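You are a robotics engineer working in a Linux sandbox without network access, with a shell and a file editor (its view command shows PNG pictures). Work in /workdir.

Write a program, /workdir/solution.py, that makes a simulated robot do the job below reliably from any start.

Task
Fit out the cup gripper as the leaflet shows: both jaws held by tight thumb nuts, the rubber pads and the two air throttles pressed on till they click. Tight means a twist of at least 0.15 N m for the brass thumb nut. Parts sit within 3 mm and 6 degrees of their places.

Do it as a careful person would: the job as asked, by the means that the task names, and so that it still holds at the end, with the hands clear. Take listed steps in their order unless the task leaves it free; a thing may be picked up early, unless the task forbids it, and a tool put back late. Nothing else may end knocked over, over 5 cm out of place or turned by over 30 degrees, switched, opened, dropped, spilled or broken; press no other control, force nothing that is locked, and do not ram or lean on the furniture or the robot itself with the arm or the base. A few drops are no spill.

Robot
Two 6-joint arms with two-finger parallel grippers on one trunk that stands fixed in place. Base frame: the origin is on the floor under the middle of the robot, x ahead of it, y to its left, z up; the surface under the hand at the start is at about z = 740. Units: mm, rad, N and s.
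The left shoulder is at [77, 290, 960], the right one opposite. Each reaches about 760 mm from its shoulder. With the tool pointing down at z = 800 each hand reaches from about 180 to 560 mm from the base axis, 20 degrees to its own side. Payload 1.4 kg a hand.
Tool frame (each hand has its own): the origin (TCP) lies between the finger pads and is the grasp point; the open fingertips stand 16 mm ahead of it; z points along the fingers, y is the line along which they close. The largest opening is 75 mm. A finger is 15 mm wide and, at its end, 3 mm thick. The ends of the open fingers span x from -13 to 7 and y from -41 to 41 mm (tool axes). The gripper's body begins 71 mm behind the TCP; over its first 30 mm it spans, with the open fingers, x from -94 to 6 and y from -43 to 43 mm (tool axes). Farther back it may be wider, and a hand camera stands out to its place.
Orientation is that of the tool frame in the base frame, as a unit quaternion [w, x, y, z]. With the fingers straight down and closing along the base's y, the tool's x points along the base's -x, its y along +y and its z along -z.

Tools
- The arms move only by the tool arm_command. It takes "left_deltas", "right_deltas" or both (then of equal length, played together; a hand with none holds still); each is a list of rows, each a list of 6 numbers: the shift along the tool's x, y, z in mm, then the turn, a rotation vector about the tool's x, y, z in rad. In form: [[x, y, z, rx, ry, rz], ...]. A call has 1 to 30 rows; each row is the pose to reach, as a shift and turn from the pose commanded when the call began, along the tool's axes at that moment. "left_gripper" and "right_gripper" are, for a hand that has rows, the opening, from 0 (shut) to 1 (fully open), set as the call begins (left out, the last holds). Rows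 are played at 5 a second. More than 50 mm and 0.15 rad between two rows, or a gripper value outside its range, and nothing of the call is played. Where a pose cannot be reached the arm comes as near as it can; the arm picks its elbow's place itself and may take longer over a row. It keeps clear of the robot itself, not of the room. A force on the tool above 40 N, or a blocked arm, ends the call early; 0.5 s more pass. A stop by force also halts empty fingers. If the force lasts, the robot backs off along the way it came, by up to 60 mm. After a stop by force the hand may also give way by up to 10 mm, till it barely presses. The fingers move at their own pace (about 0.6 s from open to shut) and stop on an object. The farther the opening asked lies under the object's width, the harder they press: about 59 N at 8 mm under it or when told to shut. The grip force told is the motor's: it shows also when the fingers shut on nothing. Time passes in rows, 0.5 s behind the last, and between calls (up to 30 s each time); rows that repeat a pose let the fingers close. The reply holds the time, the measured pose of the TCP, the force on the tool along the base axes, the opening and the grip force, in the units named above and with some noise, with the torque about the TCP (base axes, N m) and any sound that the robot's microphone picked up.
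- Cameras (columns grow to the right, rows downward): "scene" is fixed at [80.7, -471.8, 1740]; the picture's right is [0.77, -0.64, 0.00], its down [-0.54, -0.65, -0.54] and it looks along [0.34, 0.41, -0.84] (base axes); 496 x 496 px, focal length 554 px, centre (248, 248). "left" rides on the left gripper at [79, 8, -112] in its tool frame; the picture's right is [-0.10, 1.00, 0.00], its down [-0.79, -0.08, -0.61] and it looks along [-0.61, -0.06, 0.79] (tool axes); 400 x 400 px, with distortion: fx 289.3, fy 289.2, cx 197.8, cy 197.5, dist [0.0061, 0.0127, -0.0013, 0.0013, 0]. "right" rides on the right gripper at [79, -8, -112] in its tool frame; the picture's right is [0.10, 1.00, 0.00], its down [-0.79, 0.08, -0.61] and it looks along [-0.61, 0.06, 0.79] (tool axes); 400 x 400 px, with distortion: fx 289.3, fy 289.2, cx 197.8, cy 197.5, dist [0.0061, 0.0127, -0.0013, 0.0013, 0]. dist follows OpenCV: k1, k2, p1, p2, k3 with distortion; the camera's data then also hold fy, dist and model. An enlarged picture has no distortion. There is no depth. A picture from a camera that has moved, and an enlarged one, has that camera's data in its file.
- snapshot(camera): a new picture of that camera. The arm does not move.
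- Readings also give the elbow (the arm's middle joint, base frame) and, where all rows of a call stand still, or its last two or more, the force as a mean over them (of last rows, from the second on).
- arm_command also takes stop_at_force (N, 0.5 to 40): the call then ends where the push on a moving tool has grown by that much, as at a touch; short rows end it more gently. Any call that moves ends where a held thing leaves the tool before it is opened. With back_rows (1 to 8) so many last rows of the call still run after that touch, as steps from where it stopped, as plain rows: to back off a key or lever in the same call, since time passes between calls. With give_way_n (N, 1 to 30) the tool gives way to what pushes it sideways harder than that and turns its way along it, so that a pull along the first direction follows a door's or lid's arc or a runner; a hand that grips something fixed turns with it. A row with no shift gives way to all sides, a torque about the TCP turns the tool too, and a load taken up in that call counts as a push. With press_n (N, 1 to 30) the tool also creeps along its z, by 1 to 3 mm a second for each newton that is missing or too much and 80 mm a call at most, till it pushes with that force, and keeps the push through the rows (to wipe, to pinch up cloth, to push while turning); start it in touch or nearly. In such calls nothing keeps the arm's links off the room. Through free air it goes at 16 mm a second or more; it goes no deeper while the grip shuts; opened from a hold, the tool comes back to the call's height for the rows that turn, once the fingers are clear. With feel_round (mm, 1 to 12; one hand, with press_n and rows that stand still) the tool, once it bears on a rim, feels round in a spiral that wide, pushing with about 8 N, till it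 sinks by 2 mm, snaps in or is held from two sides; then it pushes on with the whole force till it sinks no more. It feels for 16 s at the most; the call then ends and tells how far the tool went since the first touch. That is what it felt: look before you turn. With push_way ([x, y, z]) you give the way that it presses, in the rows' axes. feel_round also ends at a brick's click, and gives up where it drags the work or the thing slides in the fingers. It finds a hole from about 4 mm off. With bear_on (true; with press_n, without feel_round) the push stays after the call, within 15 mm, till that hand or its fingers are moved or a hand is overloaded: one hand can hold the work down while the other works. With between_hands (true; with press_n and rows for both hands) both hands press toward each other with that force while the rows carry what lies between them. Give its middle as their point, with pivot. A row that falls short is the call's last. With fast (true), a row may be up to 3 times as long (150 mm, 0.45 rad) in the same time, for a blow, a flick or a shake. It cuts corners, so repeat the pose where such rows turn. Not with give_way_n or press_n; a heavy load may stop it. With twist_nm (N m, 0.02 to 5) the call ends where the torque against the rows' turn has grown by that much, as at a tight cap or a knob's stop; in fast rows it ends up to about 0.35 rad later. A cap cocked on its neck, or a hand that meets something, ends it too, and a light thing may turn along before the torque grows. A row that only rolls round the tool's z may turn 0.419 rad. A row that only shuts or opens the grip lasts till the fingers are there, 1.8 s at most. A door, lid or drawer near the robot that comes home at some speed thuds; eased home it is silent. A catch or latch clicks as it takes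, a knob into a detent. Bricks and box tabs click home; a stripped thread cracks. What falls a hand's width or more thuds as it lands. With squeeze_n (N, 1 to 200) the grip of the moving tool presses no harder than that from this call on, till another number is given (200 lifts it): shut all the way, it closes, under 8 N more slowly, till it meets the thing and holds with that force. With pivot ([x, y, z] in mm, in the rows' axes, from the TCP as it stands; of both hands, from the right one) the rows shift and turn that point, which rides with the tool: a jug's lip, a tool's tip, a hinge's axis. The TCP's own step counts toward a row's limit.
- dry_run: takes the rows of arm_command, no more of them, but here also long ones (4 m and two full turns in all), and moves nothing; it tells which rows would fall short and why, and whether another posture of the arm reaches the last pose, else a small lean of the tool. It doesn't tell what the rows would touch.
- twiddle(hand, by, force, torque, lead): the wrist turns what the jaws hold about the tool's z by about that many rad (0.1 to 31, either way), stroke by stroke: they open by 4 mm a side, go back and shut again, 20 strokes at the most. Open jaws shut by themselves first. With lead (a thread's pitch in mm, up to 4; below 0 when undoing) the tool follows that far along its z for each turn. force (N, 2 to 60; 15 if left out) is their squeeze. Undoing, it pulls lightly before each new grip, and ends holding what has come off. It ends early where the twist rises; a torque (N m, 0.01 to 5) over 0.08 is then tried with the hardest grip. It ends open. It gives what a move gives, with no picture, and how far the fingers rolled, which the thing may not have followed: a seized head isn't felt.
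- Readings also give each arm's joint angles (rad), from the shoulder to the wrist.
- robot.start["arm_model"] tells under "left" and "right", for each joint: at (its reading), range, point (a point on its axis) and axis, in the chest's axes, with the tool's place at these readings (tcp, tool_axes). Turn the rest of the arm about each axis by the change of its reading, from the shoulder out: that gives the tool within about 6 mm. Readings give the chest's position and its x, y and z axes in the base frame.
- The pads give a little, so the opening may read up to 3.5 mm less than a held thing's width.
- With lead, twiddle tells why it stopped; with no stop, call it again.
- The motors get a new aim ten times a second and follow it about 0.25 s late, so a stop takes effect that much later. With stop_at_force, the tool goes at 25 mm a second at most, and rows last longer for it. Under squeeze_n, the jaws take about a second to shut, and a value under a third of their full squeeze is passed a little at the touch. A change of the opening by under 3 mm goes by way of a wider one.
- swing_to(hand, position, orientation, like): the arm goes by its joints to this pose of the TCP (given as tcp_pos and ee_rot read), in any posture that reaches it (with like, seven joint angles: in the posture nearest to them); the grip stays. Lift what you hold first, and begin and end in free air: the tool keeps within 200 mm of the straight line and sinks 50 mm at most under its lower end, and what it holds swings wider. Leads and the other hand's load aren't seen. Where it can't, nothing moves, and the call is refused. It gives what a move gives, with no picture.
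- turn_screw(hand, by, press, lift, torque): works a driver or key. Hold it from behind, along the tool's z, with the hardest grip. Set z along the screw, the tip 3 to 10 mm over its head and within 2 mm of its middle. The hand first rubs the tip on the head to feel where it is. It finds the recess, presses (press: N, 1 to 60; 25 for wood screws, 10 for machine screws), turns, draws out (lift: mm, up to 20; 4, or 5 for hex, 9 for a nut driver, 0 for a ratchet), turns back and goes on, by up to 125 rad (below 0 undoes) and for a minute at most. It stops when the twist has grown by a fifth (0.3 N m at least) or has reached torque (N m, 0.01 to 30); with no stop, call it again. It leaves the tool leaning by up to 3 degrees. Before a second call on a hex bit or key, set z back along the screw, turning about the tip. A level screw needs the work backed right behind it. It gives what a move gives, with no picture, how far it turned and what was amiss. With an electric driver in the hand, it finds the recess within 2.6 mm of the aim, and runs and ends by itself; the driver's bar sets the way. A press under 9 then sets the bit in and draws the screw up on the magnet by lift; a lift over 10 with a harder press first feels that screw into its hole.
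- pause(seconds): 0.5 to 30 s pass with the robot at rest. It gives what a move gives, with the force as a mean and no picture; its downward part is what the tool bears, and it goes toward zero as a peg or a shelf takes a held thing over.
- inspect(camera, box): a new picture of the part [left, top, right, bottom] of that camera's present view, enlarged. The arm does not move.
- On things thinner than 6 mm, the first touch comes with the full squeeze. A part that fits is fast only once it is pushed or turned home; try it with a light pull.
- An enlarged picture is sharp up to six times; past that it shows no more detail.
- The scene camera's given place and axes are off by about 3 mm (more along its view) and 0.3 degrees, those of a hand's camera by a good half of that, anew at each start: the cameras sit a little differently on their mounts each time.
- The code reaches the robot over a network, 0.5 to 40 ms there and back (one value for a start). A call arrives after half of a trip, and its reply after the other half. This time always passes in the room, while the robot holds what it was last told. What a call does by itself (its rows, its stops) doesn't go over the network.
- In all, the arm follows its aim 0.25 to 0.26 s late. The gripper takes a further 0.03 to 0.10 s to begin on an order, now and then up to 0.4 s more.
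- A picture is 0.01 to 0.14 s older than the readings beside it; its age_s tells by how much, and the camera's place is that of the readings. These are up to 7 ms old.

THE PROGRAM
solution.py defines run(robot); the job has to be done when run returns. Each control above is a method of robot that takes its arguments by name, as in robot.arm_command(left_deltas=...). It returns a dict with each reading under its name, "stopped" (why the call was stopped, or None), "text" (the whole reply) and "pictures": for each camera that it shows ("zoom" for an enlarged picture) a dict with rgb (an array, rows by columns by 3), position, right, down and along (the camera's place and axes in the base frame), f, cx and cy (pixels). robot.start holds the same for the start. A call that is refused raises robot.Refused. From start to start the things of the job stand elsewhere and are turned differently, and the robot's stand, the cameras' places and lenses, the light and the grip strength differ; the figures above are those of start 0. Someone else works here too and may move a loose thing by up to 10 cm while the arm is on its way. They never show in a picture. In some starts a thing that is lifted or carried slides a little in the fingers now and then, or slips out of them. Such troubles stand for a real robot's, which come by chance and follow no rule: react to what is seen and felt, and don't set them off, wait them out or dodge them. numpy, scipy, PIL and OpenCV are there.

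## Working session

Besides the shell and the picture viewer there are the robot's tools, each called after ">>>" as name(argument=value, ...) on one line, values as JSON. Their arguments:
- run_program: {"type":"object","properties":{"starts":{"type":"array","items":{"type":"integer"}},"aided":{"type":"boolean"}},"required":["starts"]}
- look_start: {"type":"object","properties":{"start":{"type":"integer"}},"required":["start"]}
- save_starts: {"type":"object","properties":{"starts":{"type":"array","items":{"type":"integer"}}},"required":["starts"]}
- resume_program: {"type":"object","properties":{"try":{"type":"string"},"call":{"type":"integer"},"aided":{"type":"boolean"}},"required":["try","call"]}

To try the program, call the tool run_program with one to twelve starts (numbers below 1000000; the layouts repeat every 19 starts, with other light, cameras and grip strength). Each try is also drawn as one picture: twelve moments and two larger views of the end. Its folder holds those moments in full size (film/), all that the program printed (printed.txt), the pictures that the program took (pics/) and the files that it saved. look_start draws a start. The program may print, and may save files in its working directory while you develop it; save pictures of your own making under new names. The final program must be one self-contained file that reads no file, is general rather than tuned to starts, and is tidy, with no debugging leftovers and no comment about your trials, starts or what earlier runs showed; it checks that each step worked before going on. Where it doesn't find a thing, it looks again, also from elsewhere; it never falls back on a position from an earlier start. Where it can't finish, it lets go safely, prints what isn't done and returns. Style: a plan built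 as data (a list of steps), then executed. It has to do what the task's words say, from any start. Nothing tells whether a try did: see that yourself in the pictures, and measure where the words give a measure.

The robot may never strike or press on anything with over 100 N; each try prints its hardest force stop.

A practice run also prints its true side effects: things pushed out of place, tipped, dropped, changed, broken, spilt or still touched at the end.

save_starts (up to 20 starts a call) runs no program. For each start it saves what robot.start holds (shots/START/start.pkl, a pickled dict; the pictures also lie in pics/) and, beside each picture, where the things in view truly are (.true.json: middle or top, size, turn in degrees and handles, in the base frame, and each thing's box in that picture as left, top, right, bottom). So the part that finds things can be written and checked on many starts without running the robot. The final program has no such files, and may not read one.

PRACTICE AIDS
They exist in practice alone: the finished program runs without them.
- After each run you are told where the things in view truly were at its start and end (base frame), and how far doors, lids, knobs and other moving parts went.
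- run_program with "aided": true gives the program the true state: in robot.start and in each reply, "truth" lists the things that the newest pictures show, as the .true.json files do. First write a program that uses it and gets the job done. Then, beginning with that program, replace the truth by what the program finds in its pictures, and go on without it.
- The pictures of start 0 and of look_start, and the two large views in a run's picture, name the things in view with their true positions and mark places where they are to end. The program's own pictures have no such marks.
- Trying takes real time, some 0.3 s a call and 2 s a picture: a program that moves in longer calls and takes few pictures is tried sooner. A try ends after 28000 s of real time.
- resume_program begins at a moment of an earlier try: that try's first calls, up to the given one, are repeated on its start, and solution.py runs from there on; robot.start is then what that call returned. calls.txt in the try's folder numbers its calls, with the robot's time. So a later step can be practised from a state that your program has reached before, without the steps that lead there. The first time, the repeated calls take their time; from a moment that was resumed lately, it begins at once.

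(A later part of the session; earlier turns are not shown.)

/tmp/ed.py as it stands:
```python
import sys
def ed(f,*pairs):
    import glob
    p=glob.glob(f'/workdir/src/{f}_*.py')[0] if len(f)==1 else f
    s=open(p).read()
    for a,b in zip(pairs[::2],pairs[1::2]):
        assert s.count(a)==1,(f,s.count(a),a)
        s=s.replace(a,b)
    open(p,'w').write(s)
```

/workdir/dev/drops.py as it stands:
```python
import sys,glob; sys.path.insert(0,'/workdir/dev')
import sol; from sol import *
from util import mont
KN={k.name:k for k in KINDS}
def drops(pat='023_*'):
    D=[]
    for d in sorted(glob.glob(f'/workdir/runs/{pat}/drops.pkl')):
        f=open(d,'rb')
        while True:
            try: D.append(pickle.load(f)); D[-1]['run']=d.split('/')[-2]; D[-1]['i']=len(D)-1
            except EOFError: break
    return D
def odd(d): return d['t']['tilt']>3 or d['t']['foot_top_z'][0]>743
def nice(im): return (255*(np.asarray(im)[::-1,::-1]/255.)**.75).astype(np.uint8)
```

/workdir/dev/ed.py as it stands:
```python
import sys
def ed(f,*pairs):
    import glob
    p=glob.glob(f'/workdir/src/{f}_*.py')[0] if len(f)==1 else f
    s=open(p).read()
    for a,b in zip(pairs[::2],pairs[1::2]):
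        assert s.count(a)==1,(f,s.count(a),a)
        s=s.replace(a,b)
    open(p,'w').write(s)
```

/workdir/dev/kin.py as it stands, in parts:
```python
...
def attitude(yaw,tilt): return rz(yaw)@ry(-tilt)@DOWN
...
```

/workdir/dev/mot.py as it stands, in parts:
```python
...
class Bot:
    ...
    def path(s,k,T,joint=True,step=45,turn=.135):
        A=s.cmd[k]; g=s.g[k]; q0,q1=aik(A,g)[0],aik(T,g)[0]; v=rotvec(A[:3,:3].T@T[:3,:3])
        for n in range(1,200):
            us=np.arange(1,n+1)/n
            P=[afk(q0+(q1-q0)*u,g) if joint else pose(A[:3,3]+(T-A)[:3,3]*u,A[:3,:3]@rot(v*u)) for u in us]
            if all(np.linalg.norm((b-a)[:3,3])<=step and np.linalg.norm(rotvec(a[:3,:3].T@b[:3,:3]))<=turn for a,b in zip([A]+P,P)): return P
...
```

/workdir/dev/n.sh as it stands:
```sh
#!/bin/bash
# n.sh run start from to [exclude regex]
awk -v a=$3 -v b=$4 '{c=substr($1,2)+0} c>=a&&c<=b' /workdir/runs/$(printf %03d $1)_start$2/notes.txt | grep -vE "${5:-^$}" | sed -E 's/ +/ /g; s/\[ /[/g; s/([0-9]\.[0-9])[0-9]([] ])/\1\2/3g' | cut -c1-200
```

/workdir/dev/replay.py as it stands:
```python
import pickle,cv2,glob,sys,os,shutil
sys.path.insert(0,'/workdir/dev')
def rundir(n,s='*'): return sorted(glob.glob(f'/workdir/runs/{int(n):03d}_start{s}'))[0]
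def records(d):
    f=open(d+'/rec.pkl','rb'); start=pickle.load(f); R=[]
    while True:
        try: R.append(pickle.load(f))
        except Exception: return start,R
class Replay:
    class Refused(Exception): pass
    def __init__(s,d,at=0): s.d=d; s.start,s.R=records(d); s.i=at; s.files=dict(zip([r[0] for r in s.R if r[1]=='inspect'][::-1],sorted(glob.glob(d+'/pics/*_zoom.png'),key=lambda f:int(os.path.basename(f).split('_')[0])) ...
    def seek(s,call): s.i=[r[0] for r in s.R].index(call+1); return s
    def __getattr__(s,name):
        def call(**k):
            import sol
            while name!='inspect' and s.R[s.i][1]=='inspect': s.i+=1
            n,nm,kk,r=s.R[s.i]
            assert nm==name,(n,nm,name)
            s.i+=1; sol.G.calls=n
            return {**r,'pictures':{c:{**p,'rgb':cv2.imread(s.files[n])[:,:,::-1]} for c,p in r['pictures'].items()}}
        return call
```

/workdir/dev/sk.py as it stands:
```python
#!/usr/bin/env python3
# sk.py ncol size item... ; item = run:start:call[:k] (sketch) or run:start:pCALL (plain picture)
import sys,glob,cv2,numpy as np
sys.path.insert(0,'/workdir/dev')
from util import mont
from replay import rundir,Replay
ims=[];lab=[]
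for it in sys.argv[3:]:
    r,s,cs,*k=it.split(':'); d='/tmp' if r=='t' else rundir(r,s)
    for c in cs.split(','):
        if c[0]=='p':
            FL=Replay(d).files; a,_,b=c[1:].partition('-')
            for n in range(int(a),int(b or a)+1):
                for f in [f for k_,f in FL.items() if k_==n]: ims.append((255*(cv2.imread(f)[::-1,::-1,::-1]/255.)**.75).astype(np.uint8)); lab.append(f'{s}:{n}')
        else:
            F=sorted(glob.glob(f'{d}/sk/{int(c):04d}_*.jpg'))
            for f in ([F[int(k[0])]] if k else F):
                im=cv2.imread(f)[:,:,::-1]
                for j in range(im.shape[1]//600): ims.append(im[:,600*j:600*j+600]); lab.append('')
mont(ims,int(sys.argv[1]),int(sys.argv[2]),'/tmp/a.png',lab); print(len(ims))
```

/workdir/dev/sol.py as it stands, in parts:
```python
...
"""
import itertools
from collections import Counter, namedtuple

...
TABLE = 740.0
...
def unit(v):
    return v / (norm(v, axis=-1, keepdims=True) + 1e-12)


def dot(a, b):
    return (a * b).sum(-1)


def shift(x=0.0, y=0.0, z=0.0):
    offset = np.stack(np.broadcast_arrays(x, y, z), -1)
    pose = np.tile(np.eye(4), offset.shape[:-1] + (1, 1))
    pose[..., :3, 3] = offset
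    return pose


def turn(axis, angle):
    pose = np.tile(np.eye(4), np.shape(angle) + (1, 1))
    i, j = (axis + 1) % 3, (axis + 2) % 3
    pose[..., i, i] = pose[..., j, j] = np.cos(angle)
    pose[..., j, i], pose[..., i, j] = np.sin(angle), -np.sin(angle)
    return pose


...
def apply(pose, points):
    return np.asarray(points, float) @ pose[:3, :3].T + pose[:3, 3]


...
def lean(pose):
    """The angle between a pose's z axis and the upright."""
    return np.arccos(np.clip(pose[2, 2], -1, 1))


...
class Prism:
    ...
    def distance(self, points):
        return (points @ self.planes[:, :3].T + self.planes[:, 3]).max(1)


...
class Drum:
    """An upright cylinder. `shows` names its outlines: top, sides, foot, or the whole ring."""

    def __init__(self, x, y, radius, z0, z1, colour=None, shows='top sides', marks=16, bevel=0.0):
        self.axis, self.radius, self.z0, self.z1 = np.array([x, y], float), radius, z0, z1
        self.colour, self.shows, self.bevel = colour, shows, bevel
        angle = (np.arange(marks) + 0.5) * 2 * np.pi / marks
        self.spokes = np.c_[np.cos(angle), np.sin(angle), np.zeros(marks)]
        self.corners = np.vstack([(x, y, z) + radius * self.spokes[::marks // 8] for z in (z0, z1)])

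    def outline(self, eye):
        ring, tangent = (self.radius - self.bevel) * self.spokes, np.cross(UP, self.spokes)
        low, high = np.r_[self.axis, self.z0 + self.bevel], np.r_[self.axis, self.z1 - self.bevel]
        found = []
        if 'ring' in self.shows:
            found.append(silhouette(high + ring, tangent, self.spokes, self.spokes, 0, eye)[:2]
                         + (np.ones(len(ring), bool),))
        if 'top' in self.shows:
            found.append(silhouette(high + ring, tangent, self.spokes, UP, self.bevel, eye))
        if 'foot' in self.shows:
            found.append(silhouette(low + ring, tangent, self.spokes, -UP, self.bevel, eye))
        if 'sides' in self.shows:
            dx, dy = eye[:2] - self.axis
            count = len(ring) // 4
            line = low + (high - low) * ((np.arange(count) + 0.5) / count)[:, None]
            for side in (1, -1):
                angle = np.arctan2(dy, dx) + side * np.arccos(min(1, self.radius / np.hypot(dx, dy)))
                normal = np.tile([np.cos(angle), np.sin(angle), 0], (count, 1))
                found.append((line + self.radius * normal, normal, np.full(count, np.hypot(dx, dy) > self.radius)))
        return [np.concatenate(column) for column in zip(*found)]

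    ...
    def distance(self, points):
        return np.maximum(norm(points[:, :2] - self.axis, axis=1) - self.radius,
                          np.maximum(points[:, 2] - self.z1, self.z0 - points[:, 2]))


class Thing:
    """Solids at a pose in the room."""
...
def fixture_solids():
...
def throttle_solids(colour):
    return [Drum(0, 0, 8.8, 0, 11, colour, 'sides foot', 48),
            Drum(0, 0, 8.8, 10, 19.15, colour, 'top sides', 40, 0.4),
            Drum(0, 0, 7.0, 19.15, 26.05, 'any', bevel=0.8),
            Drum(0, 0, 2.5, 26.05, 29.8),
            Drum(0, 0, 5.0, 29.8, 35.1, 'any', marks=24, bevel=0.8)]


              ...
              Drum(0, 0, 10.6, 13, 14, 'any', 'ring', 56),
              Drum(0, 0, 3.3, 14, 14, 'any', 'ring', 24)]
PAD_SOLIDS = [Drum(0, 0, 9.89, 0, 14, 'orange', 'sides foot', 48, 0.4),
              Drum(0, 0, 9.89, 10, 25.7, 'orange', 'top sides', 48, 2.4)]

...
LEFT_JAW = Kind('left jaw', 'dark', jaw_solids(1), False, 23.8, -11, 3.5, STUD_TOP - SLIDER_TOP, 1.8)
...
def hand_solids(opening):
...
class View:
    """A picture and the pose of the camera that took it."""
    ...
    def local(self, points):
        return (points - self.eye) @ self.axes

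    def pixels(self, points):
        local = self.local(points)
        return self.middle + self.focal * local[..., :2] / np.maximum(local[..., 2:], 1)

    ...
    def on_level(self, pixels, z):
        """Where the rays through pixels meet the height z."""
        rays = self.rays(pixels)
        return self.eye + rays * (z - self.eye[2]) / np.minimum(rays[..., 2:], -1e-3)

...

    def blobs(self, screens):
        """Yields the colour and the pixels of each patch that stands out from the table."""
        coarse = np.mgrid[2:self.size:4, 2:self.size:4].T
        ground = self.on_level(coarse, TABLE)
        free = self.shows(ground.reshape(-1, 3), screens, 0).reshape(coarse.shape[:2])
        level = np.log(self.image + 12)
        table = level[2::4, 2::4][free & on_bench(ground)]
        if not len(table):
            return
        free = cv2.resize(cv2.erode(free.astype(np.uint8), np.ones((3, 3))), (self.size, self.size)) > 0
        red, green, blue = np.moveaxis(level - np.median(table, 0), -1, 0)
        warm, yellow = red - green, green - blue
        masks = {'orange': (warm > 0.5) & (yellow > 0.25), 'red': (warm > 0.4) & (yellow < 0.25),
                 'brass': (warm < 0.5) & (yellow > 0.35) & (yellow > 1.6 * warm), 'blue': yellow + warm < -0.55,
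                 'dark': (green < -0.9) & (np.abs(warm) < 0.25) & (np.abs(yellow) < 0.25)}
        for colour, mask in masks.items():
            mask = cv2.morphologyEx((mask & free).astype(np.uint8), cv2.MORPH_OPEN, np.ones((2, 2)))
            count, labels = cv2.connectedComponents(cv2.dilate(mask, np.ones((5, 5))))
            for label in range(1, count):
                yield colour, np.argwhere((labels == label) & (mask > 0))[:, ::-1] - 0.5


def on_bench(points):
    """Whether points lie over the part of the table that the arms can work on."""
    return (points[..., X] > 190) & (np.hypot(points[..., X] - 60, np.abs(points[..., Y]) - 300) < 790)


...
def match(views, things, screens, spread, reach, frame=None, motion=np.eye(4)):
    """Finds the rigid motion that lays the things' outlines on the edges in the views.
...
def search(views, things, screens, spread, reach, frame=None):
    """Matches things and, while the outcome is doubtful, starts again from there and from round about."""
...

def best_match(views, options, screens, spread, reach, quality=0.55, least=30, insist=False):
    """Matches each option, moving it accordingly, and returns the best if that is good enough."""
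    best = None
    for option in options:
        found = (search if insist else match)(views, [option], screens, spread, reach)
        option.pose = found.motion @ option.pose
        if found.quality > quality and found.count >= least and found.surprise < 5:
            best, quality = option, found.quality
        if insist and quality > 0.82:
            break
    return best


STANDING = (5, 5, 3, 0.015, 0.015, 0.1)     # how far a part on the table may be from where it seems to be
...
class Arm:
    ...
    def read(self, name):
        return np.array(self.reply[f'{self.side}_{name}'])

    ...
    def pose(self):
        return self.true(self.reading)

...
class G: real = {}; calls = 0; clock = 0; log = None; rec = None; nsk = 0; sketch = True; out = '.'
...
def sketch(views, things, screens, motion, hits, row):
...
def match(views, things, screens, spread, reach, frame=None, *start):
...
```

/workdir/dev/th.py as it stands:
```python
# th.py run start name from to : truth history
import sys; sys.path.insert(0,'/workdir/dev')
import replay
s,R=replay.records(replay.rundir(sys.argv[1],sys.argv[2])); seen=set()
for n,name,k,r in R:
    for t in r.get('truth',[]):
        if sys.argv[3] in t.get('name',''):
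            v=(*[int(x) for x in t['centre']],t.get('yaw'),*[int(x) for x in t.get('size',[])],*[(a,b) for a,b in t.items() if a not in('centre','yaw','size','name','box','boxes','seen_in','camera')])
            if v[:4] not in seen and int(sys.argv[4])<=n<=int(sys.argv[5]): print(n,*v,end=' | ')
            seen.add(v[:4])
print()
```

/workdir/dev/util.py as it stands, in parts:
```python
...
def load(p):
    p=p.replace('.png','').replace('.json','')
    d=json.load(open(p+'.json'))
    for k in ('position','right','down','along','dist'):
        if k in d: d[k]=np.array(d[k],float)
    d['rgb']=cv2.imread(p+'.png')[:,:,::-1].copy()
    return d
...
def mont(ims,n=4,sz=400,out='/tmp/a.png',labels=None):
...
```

View /tmp/a.png

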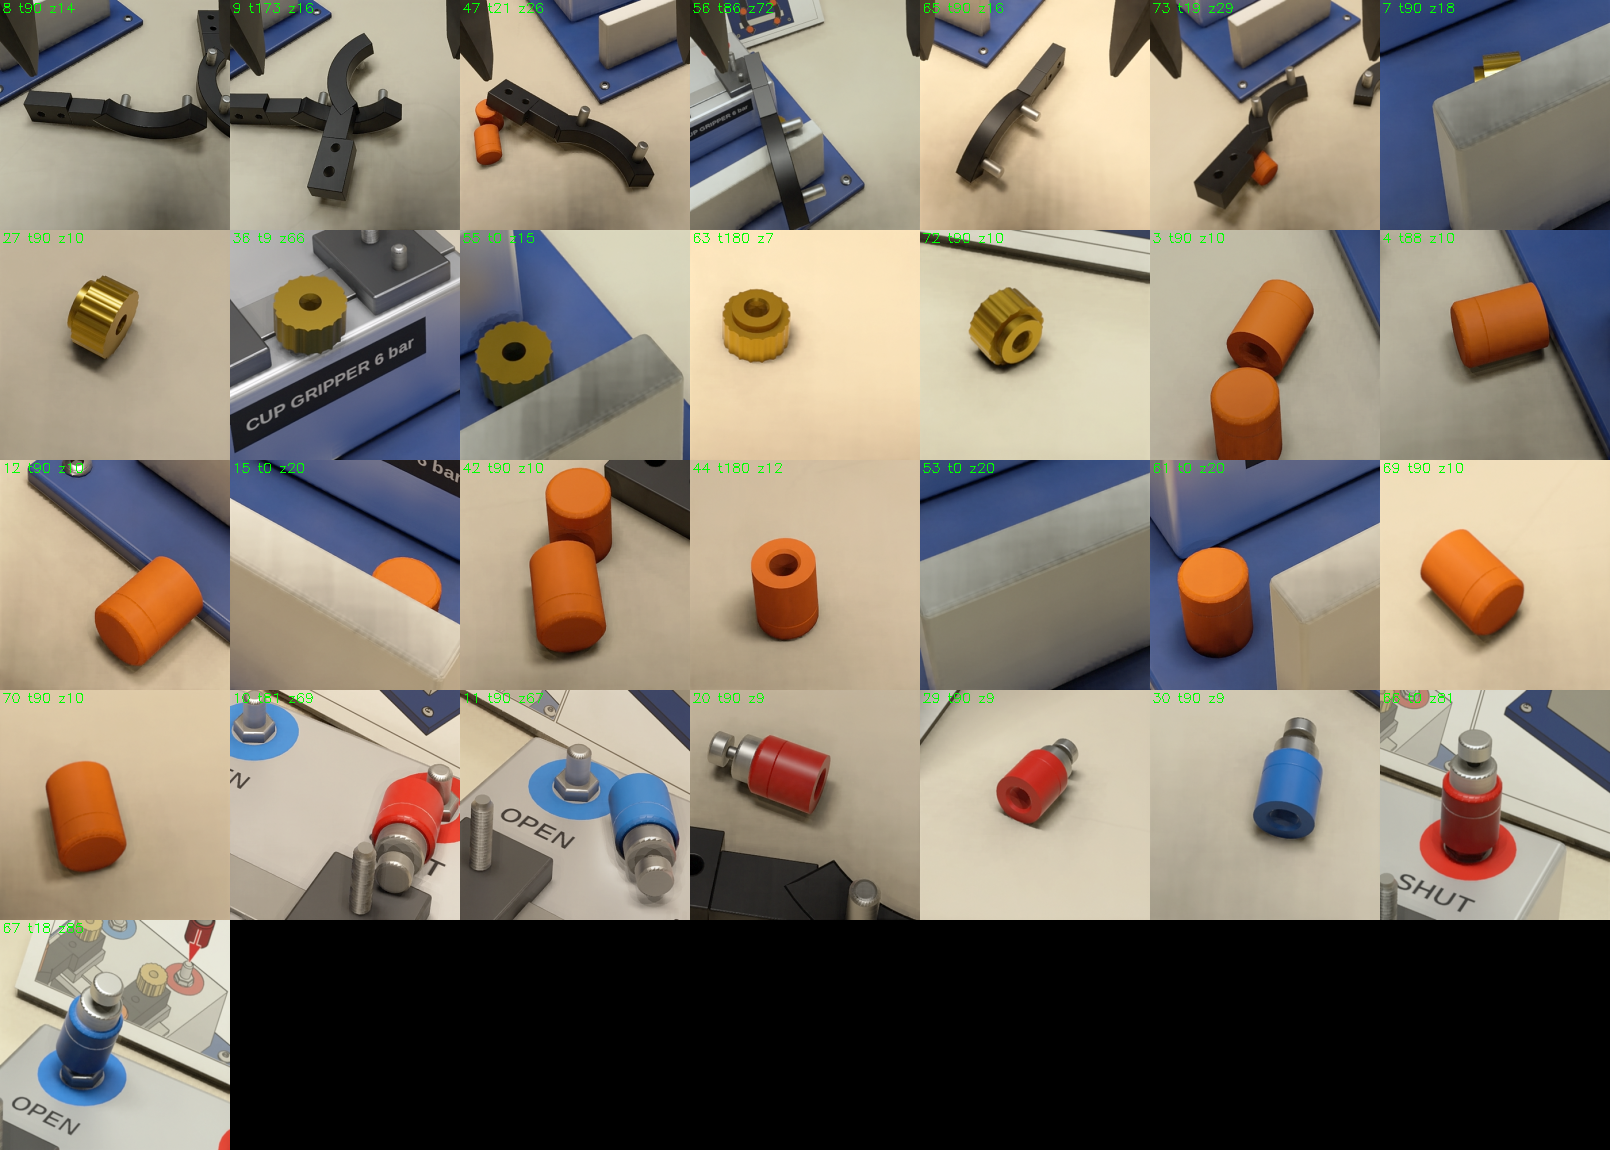

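```bash
cd /workdir && python3 - <<'EOF'
import glob,re,numpy as np
np.set_printoptions(precision=1,suppress=True,linewidth=200)
from collections import defaultdict
S=defaultdict(list)
for f in sorted(glob.glob('/workdir/runs/02[2-3]_*/notes.txt')):
    for l in open(f):
        if ' leg ' in l: leg=l.split('leg')[1].split('[')[0].strip(); zs=[]; k=0; tilt=float(l.split('tilt')[1].split()[0]); z0=float(re.findall(r'-?\d+\.\d*',l.split('from')[1])[2])
        if ' pick ' in l: zs.append(float(re.findall(r'-?\d+\.\d*',l.split('part')[1])[2])); c=l.split()[0]
        if ' held ' in l and 'left the' not in l:
            k+=1
            if k==1 and len(zs)>1:
                v=np.array([float(x) for x in re.findall(r'-?\d+\.\d*',l.split('held')[1])])
                S[leg.split()[-1]].append([z0-740,zs[0]-740,zs[1]-zs[0],zs[-1]-zs[0],len(zs),v[2],v[4]])
                if 'nut' in leg and abs(v[2])>1.5: print(f.split('/')[-2],c,tilt,np.array([z0]+zs)-740,v)
for k,v in S.items(): v=np.array(v); print(k,len(v),v.mean(0),v.std(0),abs(v).max(0))
EOF
python3 - <<'EOF'
import sys; sys.path.insert(0,'/workdir/dev')
from sol import *
t=Thing(LEFT_JAW.solids,np.eye(4)); g=np.mgrid[-135:13:1.,-13:25:1.,0.5:31:1.].reshape(3,-1).T; ins=g[t.distance(g)<0]; com=ins.mean(0); print(com,len(ins), t.middle, t.corners.mean(0))
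up=unit(np.random.randn(2000,3)); C=t.corners-com
for s in np.geomspace(.05,.001,300):
    low=C[(up@C.T).argmin(1)]; up=unit(up+s*unit(low-dot(low,up)[:,None]*up))
print(Counter(map(tuple,(up*20).round()/20+0)).most_common(10))
EOF
```

```text
022_start42 [160 0.5 [-2.2  1.1  0.8  0.2] [ 0.5  0.7 -4.1 -0.1  2.  -3.5 22.5  0.2]
022_start42 [282 0.6 [-2.1  1.8  1.   2.   0.8] [ 0.4  0.7 -2.8 -0.1  1.7  2.2  9.8 -0. ]
023_start27 [204 0.83 [ 1.4 -0.8 -0.5 -0.7] [ 0.4  1.   4.1  0.6 -0.  -1.1 -3.5 -0. ]
023_start37 [219 0.703 [-1.5  3.   2.9  4.4  2.6] [ 0.4  0.8 -4.2 -0.2  1.8 -1.5  9.8  0. ]
023_start4 [169 0.6 [0.  2.3 0.6 0.9] [ 0.6  0.7 -2.9  0.1  1.2  1.8 11.4 -0.1]
023_start4 [194 0.5 [-2.1  1.7 -0.   0.3 -0. ] [ 0.6  0.8 -2.9 -0.1  1.3 -3.  14.5  0. ]
jaw 44 [-1.9  0.4  0.5  0.5  2.3  0.2 -0. ] [1.7 1.9 0.8 0.8 0.5 0.4 0.2] [5.1 5.3 4.4 4.8 4.  1.2 0.7]
nut 34 [-0.8  1.   0.2  0.2  2.7 -0.3  0.3] [1.2 2.6 0.9 0.9 0.8 1.6 0.7] [3.9 6.6 2.6 2.2 4.  4.2 2. ]
pad 67 [-3.9 -2.6  0.8  0.9  2.6  0.3  0.1] [1.1 1.  0.4 0.4 0.7 0.3 0.2] [6.3 4.8 2.  2.3 4.  1.4 0.9]
throttle 41 [-0.5  0.3  0.2  0.2  2.6 -0.   0.1] [1.2 1.6 0.6 0.6 0.7 0.3 0.2] [3.5 4.3 1.1 1.4 4.  1.1 0.7]
[-55.8    5.7    7.64] 37976 [-59.61   5.82  15.2 ] [-66.69   6.41  10.87]
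[((np.float64(0.0), np.float64(0.0), np.float64(1.0)), 508), ((np.float64(-0.1), np.float64(-1.0), np.float64(0.0)), 275), ((np.float64(-0.1), np.float64(-0.9), np.float64(-0.4)), 219), ((np.float64(0.05), np.float64(1.0), np.float64(0.0)), 191), ((np.float64(-0.05), np.float64(0.6), np.float64(-0.8)), 160), ((np.float64(0.05), np.float64(0.85), np.float64(-0.55)), 123), ((np.float64(-0.15), np.float64(0.25), np.float64(-0.95)), 30), ((np.float64(-0.15), np.float64(0.3), np.float64(-0.95)), 24), ((np.float64(-1.0), np.float64(0.0), np.float64(0.0)), 18), ((np.float64(-0.1), np.float64(0.35), np.float64(-0.95)), 14)]
```

```bash
cd /workdir && dev/sk.py 4 400 22:42:160:-1 22:42:163 22:42:166:-1 23:37:219:-1 23:37:223 23:27:207:0; dev/n.sh 22 42 155 180 'search|bearings'; python3 dev/th.py 23 37 nut 215 224;  python3 dev/th.py 23 27 nut 202 208
```

```text
[156 187s] pick 0 miss [0.6 2.39 -22.19] part [427.1 -62.6 741.0 -0.0 0. -0.6]
[158 190s] pick 1 miss [1.15 -1.83 -0.7 ] part [428.5 -64.4 740.8 -0.0 -0.0 -0.6]
[160 193s] pick 2 miss [0.74 -1.18 -0.3] part [429. -65.6 740.1 -0.0 -0.0 -0.6]
[161 194s] gripped 20.1 50.7
[163 195s] held 0.457 0.654 [-4.1 -0.12 2.05 -3.5 22.4 0.2]
[166 200s] held 0.759 0.759 [0.01 0. 0.01 0.0 0.0 -0. ]
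[166 200s] sight [-1.8 2.14 21.47 6.3 10.8 -5.0] F [0.6 -0.3 -0.5]
[169 203s] held 0.765 0.784 [-0.35 0.04 0.1 1.5 2.4 -0.0]
[169 203s] sight [-1.05 -0.34 12.3 3.9 8.3 1.1] F [0. 0.2 0.7]
[170 206s] lower 4.8 3.5 [0.15 0.89 4.8 -0.6 3.7 -3.9] F [-3.3 1.1 1. ]
[172 206s] held 0.735 0.728 [0.03 0. 0.06 -0.0 0.2 0. ]
[172 206s] sight [0.43 -0.07 6. -1.8 0.4 -2. ] F [-3.3 1.1 1. ]
[173 207s] lower 6.004 0.0 [0.59 -0.52 6.6 -3.1 -5.3 -4.3] F [-3.4 1.7 0.2]
[174 209s] swing -1.4 [-0.17 -0.09 0.0] [1.4 -0.2 -0.7] 19.8 51.3 [0.2 0. 6.4 2.8 -5.5 5.3]
[176 212s] stroke left 0.6 0.873 -1.396
221 358 -254 747 8.0 21 22 14 ('tilt', 1) ('foot_top_z', [740.0, 754.0]) | 222 356 -250 765 8.0 21 22 14 ('tilt', 1) ('foot_top_z', [758.0, 772.0]) | 224 388 -229 877 17.0 21 22 14 ('tilt', 1) ('foot_top_z', [870.0, 884.0]) | 
206 479 -226 767 -29.0 21 22 14 ('tilt', 1) ('foot_top_z', [760.0, 775.0]) | 207 479 -226 768 -29.0 21 22 14 ('tilt', 1) ('foot_top_z', [760.0, 775.0]) | 208 572 -7 882 19.0 21 22 14 ('tilt', 1) ('foot_top_z', [875.0, 890.0]) | Traceback (most recent call last):
  File "/workdir/dev/sk.py", line 17, in <module>
    for f in ([F[int(k[0])]] if k else F):
               ~^^^^^^^^^^^
IndexError: list index out of range
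```

View /tmp/a.png

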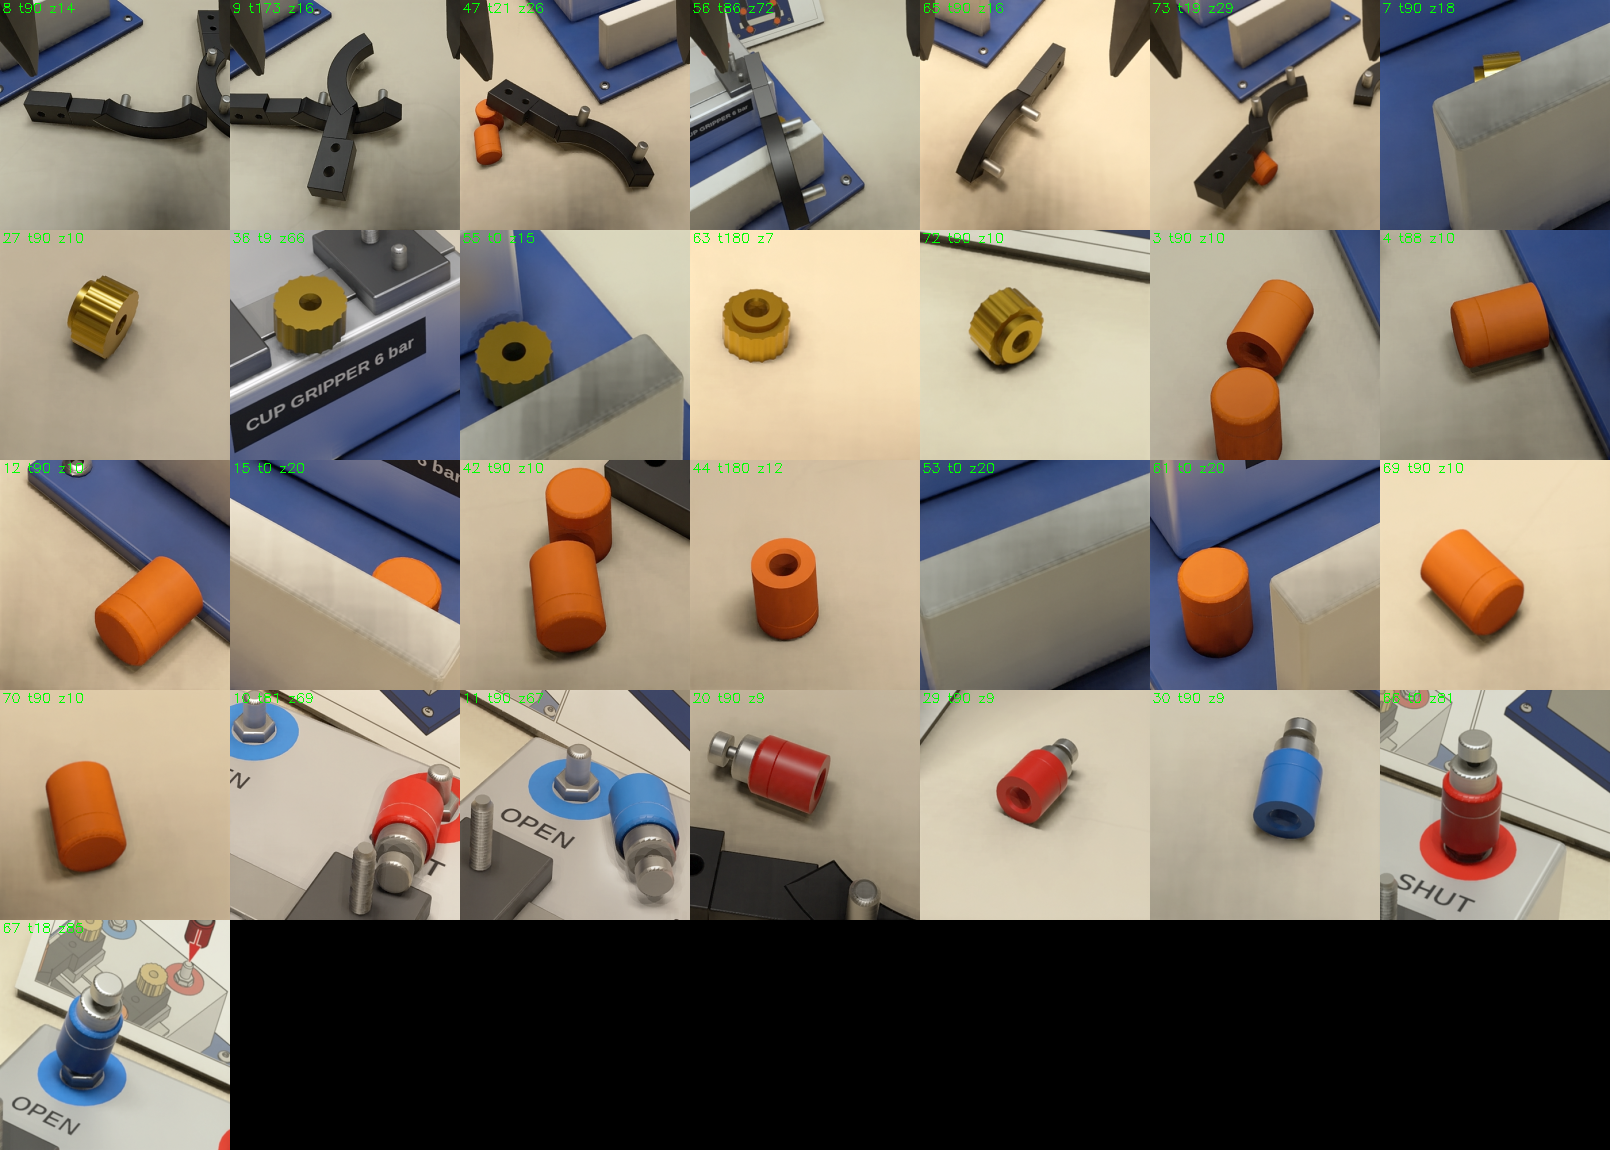

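```bash
cd /workdir && cat > /tmp/q2.py <<'EOF'
import sys,glob,re; sys.path.insert(0,'/workdir/dev')
import replay, numpy as np
seen=set()
for d in sorted(glob.glob('/workdir/runs/02[0-3]_*')):
    st=int(d.split('start')[1])
    if st%19 in seen: continue
    s,R=replay.records(d); L=[t for n,name,k,r in R for t in r.get('truth',[]) if 'leaflet' in t.get('name','')]
    c=[l for l in open(d+'/notes.txt') if 'calib' in l][-1]; F=np.array([float(x) for x in c.split('[')[4].split(']')[0].split()])
    if L: seen.add(st%19); print(st%19,F[[0,1,5]],np.array(L[0]['centre'])-F[:3],L[0]['yaw'],L[0]['size'],len(L), np.array(L[-1]['centre'])-L[0]['centre'])
print(sorted(seen)); print({t['name'] for n,name,k,r in R for t in r.get('truth',[])})
EOF
python3 /tmp/q2.py; python3 - <<'EOF'
import sys; sys.path.insert(0,'/workdir/dev')
import util,cv2,pickle,numpy as np
FP=pickle.load(open('/workdir/dev/fixposes.pkl','rb')); ims=[]
for i in range(19):
    p=util.load(f'shots/{i}/pics/000_scene.png'); F=FP[i]
    g=np.mgrid[350:-150:-2,280:-280:-2]; P=np.stack([g[0]+F[0,3],g[1]+F[1,3],0*g[0]+740],-1)-p['position']
    u=P@p['right']/(P@p['along'])*p['f']+p['cx']; v=P@p['down']/(P@p['along'])*p['f']+p['cy']
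    im=cv2.remap(p['rgb'],u.astype('f4'),v.astype('f4'),1); im[(350-130)//2,::3]=(255,0,0); im[::3,(280-210)//2]=(255,0,0); im[::3,(280+210)//2]=(255,0,0); ims.append(im)
util.mont(ims,7,225)
EOF
```

```text
1 [ 5.6739e+02  6.2560e+01 -2.0000e-02] [245.61 124.44 133.  ] -76.0 [420.0, 193.0, 265.0] 511 [0. 0. 0.]
2 [556.33  61.51  -0.  ] [250.67  32.49 133.  ] -104.0 [420.0, 193.0, 265.0] 200 [0. 0. 0.]
3 [ 6.0927e+02  1.3800e+01 -1.0000e-02] [267.73  34.2  133.  ] -88.0 [420.0, 193.0, 265.0] 515 [0. 0. 0.]
4 [5.6144e+02 1.3775e+02 4.0000e-02] [227.56 -12.75 133.  ] -96.0 [420.0, 193.0, 265.0] 426 [0. 0. 0.]
10 [5.5546e+02 2.6260e+01 2.0000e-02] [256.54 -28.26 133.  ] -96.0 [420.0, 193.0, 265.0] 224 [0. 0. 0.]
11 [ 5.6151e+02 -5.1680e+01 -4.0000e-02] [242.49  -0.32 133.  ] -98.0 [420.0, 193.0, 265.0] 236 [0. 0. 0.]
12 [5.5782e+02 7.6590e+01 1.0000e-02] [265.18 -71.59 133.  ] -81.0 [420.0, 193.0, 265.0] 320 [0. 0. 0.]
13 [555.7   14.05  -0.  ] [258.3  -87.05 133.  ] -87.0 [420.0, 193.0, 265.0] 272 [0. 0. 0.]
14 [5.6536e+02 3.5520e+01 4.0000e-02] [236.64 -54.52 133.  ] -77.0 [420.0, 193.0, 265.0] 238 [0. 0. 0.]
15 [5.7204e+02 2.7080e+01 2.0000e-02] [264.96  93.92 133.  ] -93.0 [420.0, 193.0, 265.0] 170 [0. 0. 0.]
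16 [578.1   20.22  -0.  ] [223.9  -61.22 133.  ] -97.0 [420.0, 193.0, 265.0] 253 [0. 0. 0.]
5 [ 5.5463e+02  1.7190e+01 -1.0000e-02] [286.37 110.81 133.  ] -94.0 [420.0, 193.0, 265.0] 189 [0. 0. 0.]
6 [5.6149e+02 3.6430e+01 4.0000e-02] [232.51  55.57 133.  ] -79.0 [420.0, 193.0, 265.0] 294 [0. 0. 0.]
7 [ 5.7751e+02 -1.9670e+01  2.0000e-02] [206.49 -10.33 133.  ] -89.0 [420.0, 193.0, 265.0] 266 [0. 0. 0.]
8 [5.7722e+02 2.4420e+01 1.0000e-02] [237.78  91.58 133.  ] -92.0 [420.0, 193.0, 265.0] 188 [0. 0. 0.]
9 [ 5.6686e+02 -2.2180e+01  2.0000e-02] [ 248.14 -102.82  133.  ] -92.0 [420.0, 193.0, 265.0] 247 [0. 0. 0.]
17 [556.19 -30.11  -0.  ] [ 227.81 -130.89  133.  ] -99.0 [420.0, 193.0, 265.0] 385 [0. 0. 0.]
18 [557.46  21.84   0.  ] [227.54  20.16 133.  ] -87.0 [420.0, 193.0, 265.0] 136 [0. 0. 0.]
0 [5.6006e+02 2.5190e+01 1.0000e-02] [ 236.94 -125.19  133.  ] -96.0 [420.0, 193.0, 265.0] 447 [0. 0. 0.]
[0, 1, 2, 3, 4, 5, 6, 7, 8, 9, 10, 11, 12, 13, 14, 15, 16, 17, 18]
{'gripper leaflet', 'red air throttle', 'rubber grip pad', 'right gripper jaw', 'brass thumb nut', 'blue air throttle', 'left gripper jaw'}Traceback (most recent call last):
  File "<stdin>", line 5, in <module>
KeyError: 2
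```

View /tmp/a.png

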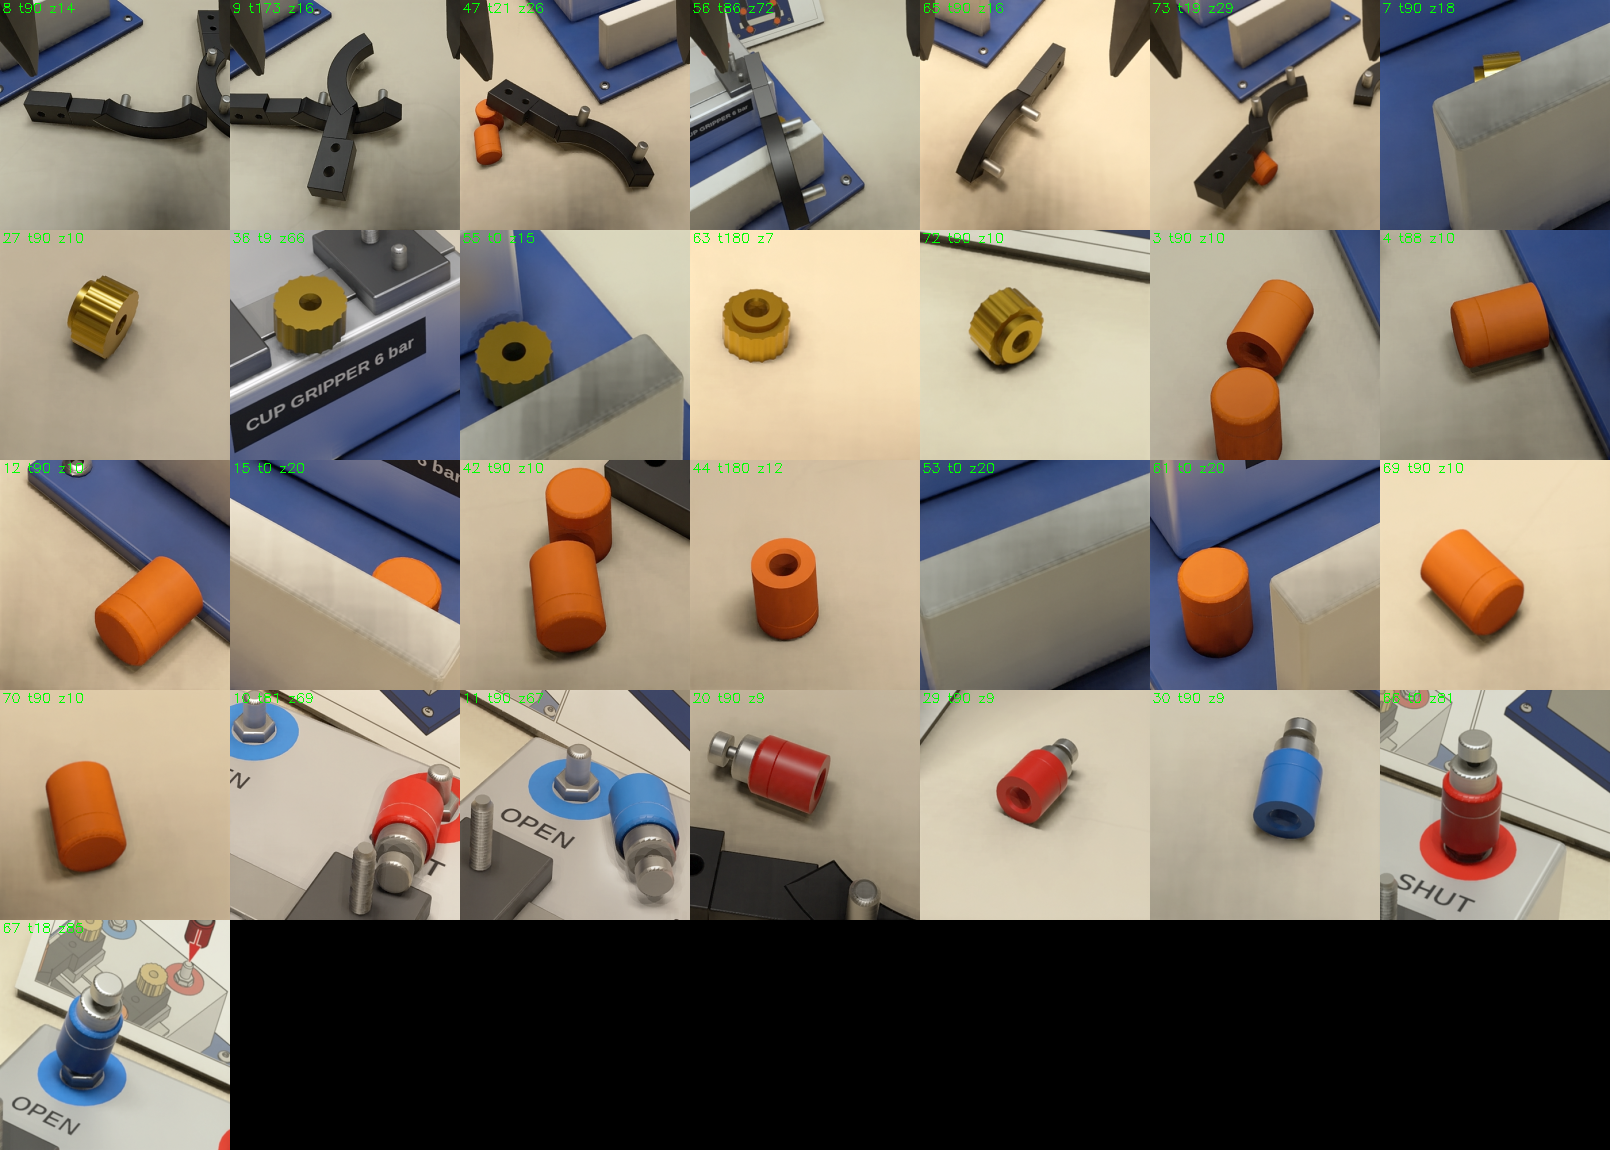

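```bash
cd /workdir && cp -r src /workdir/dev/src_run22 && cd dev && python3 - <<'EOF'
from ed import ed
import re
s=open('/workdir/src/c_vision.py').read()
a=s.index('    def blobs(self, screens):'); b=s.index('def on_bench')
s=s[:a]+'''    def cover(self, things, colours=None):
        """A mask of the pixels in which the things show, or their solids of some colours."""
        mask = np.zeros((self.size, self.size), np.uint8)
        for thing in things:
            for solid in thing.solids:
                if colours is None or solid.colour in colours:
                    corners = self.pixels(apply(thing.pose, solid.corners)).clip(-2e4, 2e4)
                    cv2.fillConvexPoly(mask, cv2.convexHull(corners.round().astype(np.int32)), 1)
        return mask

    def window(self, image, point, reach, size):
        """A view of `reach` round a point, cut from an image that goes with this view."""
        scale = size / 2 / reach * self.local(point)[Z] / self.focal
        offset = size / 2 - scale * self.pixels(point)
        window = copy.copy(self)
        window.size, window.focal, window.middle = size, scale * self.focal, scale * self.middle + offset
        window.image = cv2.warpAffine(image, np.c_[scale * np.eye(2), offset], (size, size))
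        return window

    def patches(self, screens, anywhere=()):
        """Yields the patches that stand out from the table; those of some colours also on the screens."""
        def free(colours):
            return cv2.dilate(self.cover(screens, colours), np.ones((9, 9))) == 0

        level, beside = np.log(self.image + 12), free(None)
        table = level[beside & on_bench(self.on_level(np.mgrid[:self.size, :self.size].T, TABLE))]
        if not len(table):
            return
        red, green, blue = np.moveaxis(level - np.median(table, 0), -1, 0)
        warm, yellow = red - green, green - blue
        masks = {'orange': (warm > 0.5) & (yellow > 0.25), 'red': (warm > 0.4) & (yellow < 0.25),
                 'brass': (warm < 0.5) & (yellow > 0.35) & (yellow > 1.6 * warm), 'blue': yellow + warm < -0.55,
                 'dark': (green < -0.9) & (np.abs(warm) < 0.25) & (np.abs(yellow) < 0.25)}
        for colour, mask in masks.items():
            scope = free((colour, None)) if colour in anywhere else beside
            mask = cv2.morphologyEx((mask & scope).astype(np.uint8), cv2.MORPH_OPEN, np.ones((2, 2)))
            count, labels = cv2.connectedComponents(cv2.dilate(mask, np.ones((5, 5))))
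            for label in range(1, count):
                yield Patch(colour, np.argwhere((labels == label) & (mask > 0))[:, ::-1], scope)


Patch = namedtuple('Patch', 'colour pixels scope')      # the scope is the mask in which it was sought


'''+s[b:]
a=s.index('def best_match(')
s=s[:a]+'''STANDING = (5, 5, 3, 0.015, 0.015, 0.1)     # how far a loose part may be from where it seems to be
FALLEN = (4, 4, 4, 0.12, 0.12, 0.12)


def best_match(views, options, screens, reach, quality, spread=None, least=30, insist=False):
    """Matches each option, moving it accordingly, and returns the best if that is good enough."""
    best, record = None, -np.inf
    for option in options:
        leeway = spread or (STANDING if lean(option.pose) < 0.1 else FALLEN)
        found = (search if insist else match)(views, [option], screens, leeway, reach)
        option.pose = found.motion @ option.pose
        score = (found.quality - 0.4) * np.sqrt(found.count)
        if found.quality > quality and found.count >= least and found.surprise < 5 and score > record:
            best, record = option, score
            if insist and found.quality > 0.82:
                break
    return best


def attitudes(kind, fallen):
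    """Groups of the ways in which a part may be turned, standing or also fallen over."""
    yaws = turn(Z, np.arange(0, 2 * np.pi, np.pi / 24))
    if kind.round:
        tumbles = [turn(X, np.pi), *yaws[::4] @ turn(X, np.pi / 2)]
        return [[attitude] for attitude in [np.eye(4)] + tumbles * fallen]
    tumbles = [turn(Y, [-0.25, 0, 0.25]) @ turn(X, roll) for roll in np.arange(0.2, 2 * np.pi, np.pi / 7)]
    return [(half[:, None] @ tumble).reshape(-1, 4, 4)
            for tumble in [np.eye(4)] + tumbles * fallen for half in np.split(yaws, 2)]


def guesses(kind, view, patch, level, fallen):
    """The poses, resting at a level, in which a part of that kind covers a patch best."""
    part = Thing(kind.solids, np.eye(4))
    point = view.on_level(patch.pixels.mean(0), level + 10)
    area = on_bench(point) * len(patch.pixels) * (view.local(point)[Z] / view.focal) ** 2
    if not (70 < area < 1500 if kind.round else 1000 < area < 12000):
        return []
    evidence = -patch.scope.astype(np.float32)
    evidence[patch.pixels[:, Y], patch.pixels[:, X]] = 1
    window = view.window(evidence, point, 1.7 * part.radius, 100)

    def fit(attitude):
        height = ((part.middle - part.corners) @ attitude[Z, :3]).max()
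        centred = attitude @ shift(*-part.middle)
        part.pose = shift(*window.on_level(np.full(2, 50), level + height)) @ centred
        template = window.cover([part], [kind.colour])[18:82, 18:82].astype(np.float32)
        _, score, _, corner = cv2.minMaxLoc(cv2.matchTemplate(window.image, template, cv2.TM_CCORR))
        return score, shift(*window.on_level(np.add(corner, 32), level + height)) @ centred

    fits = [max(map(fit, group), key=lambda fit: fit[0]) for group in attitudes(kind, fallen)]
    return [Thing(kind.solids, pose, kind) for score, pose in fits if score > 0.6 * max(fit[0] for fit in fits)]


'''
open('/workdir/src/c_vision.py','w').write(s)
ed('a','import itertools\n','import copy\nimport itertools\n')
ed('b','''            Drum(0, 0, 5.0, 29.8, 35.1, 'any', marks=24, bevel=0.8)]''','''            Drum(0, 0, 5.0, 29.8, 35.1, 'any', marks=24, bevel=0.8)]''',
'''              Drum(0, 0, 3.3, 14, 14, 'any', 'ring', 24)]''','''              Drum(0, 0, 3.3, 14, 14, 'any', 'ring', 24),
              Drum(0, 0, 3.3, 0, 0, 'any', 'bore', 24)]''',
'''              Drum(0, 0, 9.89, 10, 25.7, 'orange', 'top sides', 48, 2.4)]''','''              Drum(0, 0, 9.89, 10, 25.7, 'orange', 'top sides', 48, 2.4),
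              Drum(0, 0, 4.6, 0, 0, 'any', 'bore', 24)]''')
ed('a','''`shows` names its outlines: top, sides, foot, or the whole ring."""''','''`shows` names its outlines: top, sides, foot, or a whole
    circle that shows from above (ring) or from below (bore)."""''',
'''        if 'ring' in self.shows:
''','''        if 'ring' in self.shows or ('bore' in self.shows and eye[2] < -0.15 * norm(eye)):
''')
EOF
cd /workdir; cat src/?_*.py dev/hooks.py > dev/sol.py; cat > /tmp/r1.py <<'EOF'
import sys; sys.path.insert(0,'/workdir/dev')
from drops import *
import time,shutil
G.out='/tmp'; G.sketch=False; shutil.rmtree('/tmp/sk',ignore_errors=True)
D=drops(); sel=[d for d in D if re.search(sys.argv[1],d['kind']) and (odd(d) or len(sys.argv)>3)]; ims=[];lab=[]
for d in sel:
  for si in map(int,sys.argv[2]):
    sh=d['shots'][si]; kind=KN[d['kind']]; V=[View(p,sh['cam']) for p in sh['pics']]; c=np.array(d['t']['centre'])
    S=[Thing(hand_solids(75),sh['hand']),Thing(fixture_solids(),d['fixture'])]; t0=time.time()
    P=[p for p in V[0].patches(S,[kind.colour]) if p.colour==kind.colour and len(p.pixels)>20 and norm(p.pixels-V[0].pixels(c),axis=1).min()<14]
    if not P: print(d['i'],si,kind.name,'no patch'); continue
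    p=max(P,key=lambda p:len(p.pixels)); O=guesses(kind,V[0],p,TABLE+(60 if c[2]>790 else 0),True); t1=time.time(); R=[]
    for o in O:
        m=match([V[1]],[o],S,STANDING if lean(o.pose)<.1 else FALLEN,5 if kind.round else 8); o.pose=m.motion@o.pose
        m=match([V[1]],[o],S,STANDING if lean(o.pose)<.1 else FALLEN,3); o.pose=m.motion@o.pose
        R.append(((m.quality-.4)*m.count**.5,m.quality,m.count,o))
    if not R: print(d['i'],si,kind.name,'no guess'); continue
    R.sort(key=lambda r:-r[0]); b=R[0][3]; alt=next((r for r in R if dot(r[3].pose[:3,2],b.pose[:3,2])<.8),R[0])
    print(d['i'],si,kind.name,'true',d['t']['tilt'],f'got {np.degrees(lean(b.pose)):.0f} q{R[0][1]:.2f} n{R[0][2]} s{R[0][0]:.1f} | alt {np.degrees(lean(alt[3].pose)):.0f} q{alt[1]:.2f} n{alt[2]} s{alt[0]:.1f}',(b.centre-c).round(),len(O),f'{t1-t0:.1f} {time.time()-t1:.1f}s')
    G.sketch=True; G.calls=len(ims); sketch([V[1]],[b],S,np.eye(4),[],np.zeros(6)); G.sketch=False
    im=cv2.imread(sorted(glob.glob('/tmp/sk/*'))[-1])[:,:,::-1]
    if kind.round: u=(600-1.5*V[1].pixels(b.centre)).clip(180,420).astype(int); im=im[u[1]-180:u[1]+180,u[0]-180:u[0]+180]
    ims.append(im); lab.append(f"{d['i']}.{si}")
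mont(ims,6,266,labels=lab)
EOF
python3 /tmp/r1.py . 1
```

```text
Traceback (most recent call last):
  File "/tmp/r1.py", line 14, in <module>
    m=match([V[1]],[o],S,STANDING if lean(o.pose)<.1 else FALLEN,5 if kind.round else 8); o.pose=m.motion@o.pose
  File "/workdir/dev/sol.py", line 1543, in match
    m = _match(views, things, screens, spread, reach, frame, *start); G.sketch = sk
  File "/workdir/dev/sol.py", line 500, in match
    edges = [find_edges(view, moved, screens, s) for view, s in zip(views, spans)]
             ~~~~~~~~~~^^^^^^^^^^^^^^^^^^^^^^^^^
  File "/workdir/dev/sol.py", line 448, in find_edges
    outline = thing.outline(view.eye)
  File "/workdir/dev/sol.py", line 204, in outline
    points, normals, shows = solid.outline(eye)
    ^^^^^^^^^^^^^^^^^^^^^^
ValueError: not enough values to unpack (expected 3, got 0)
```

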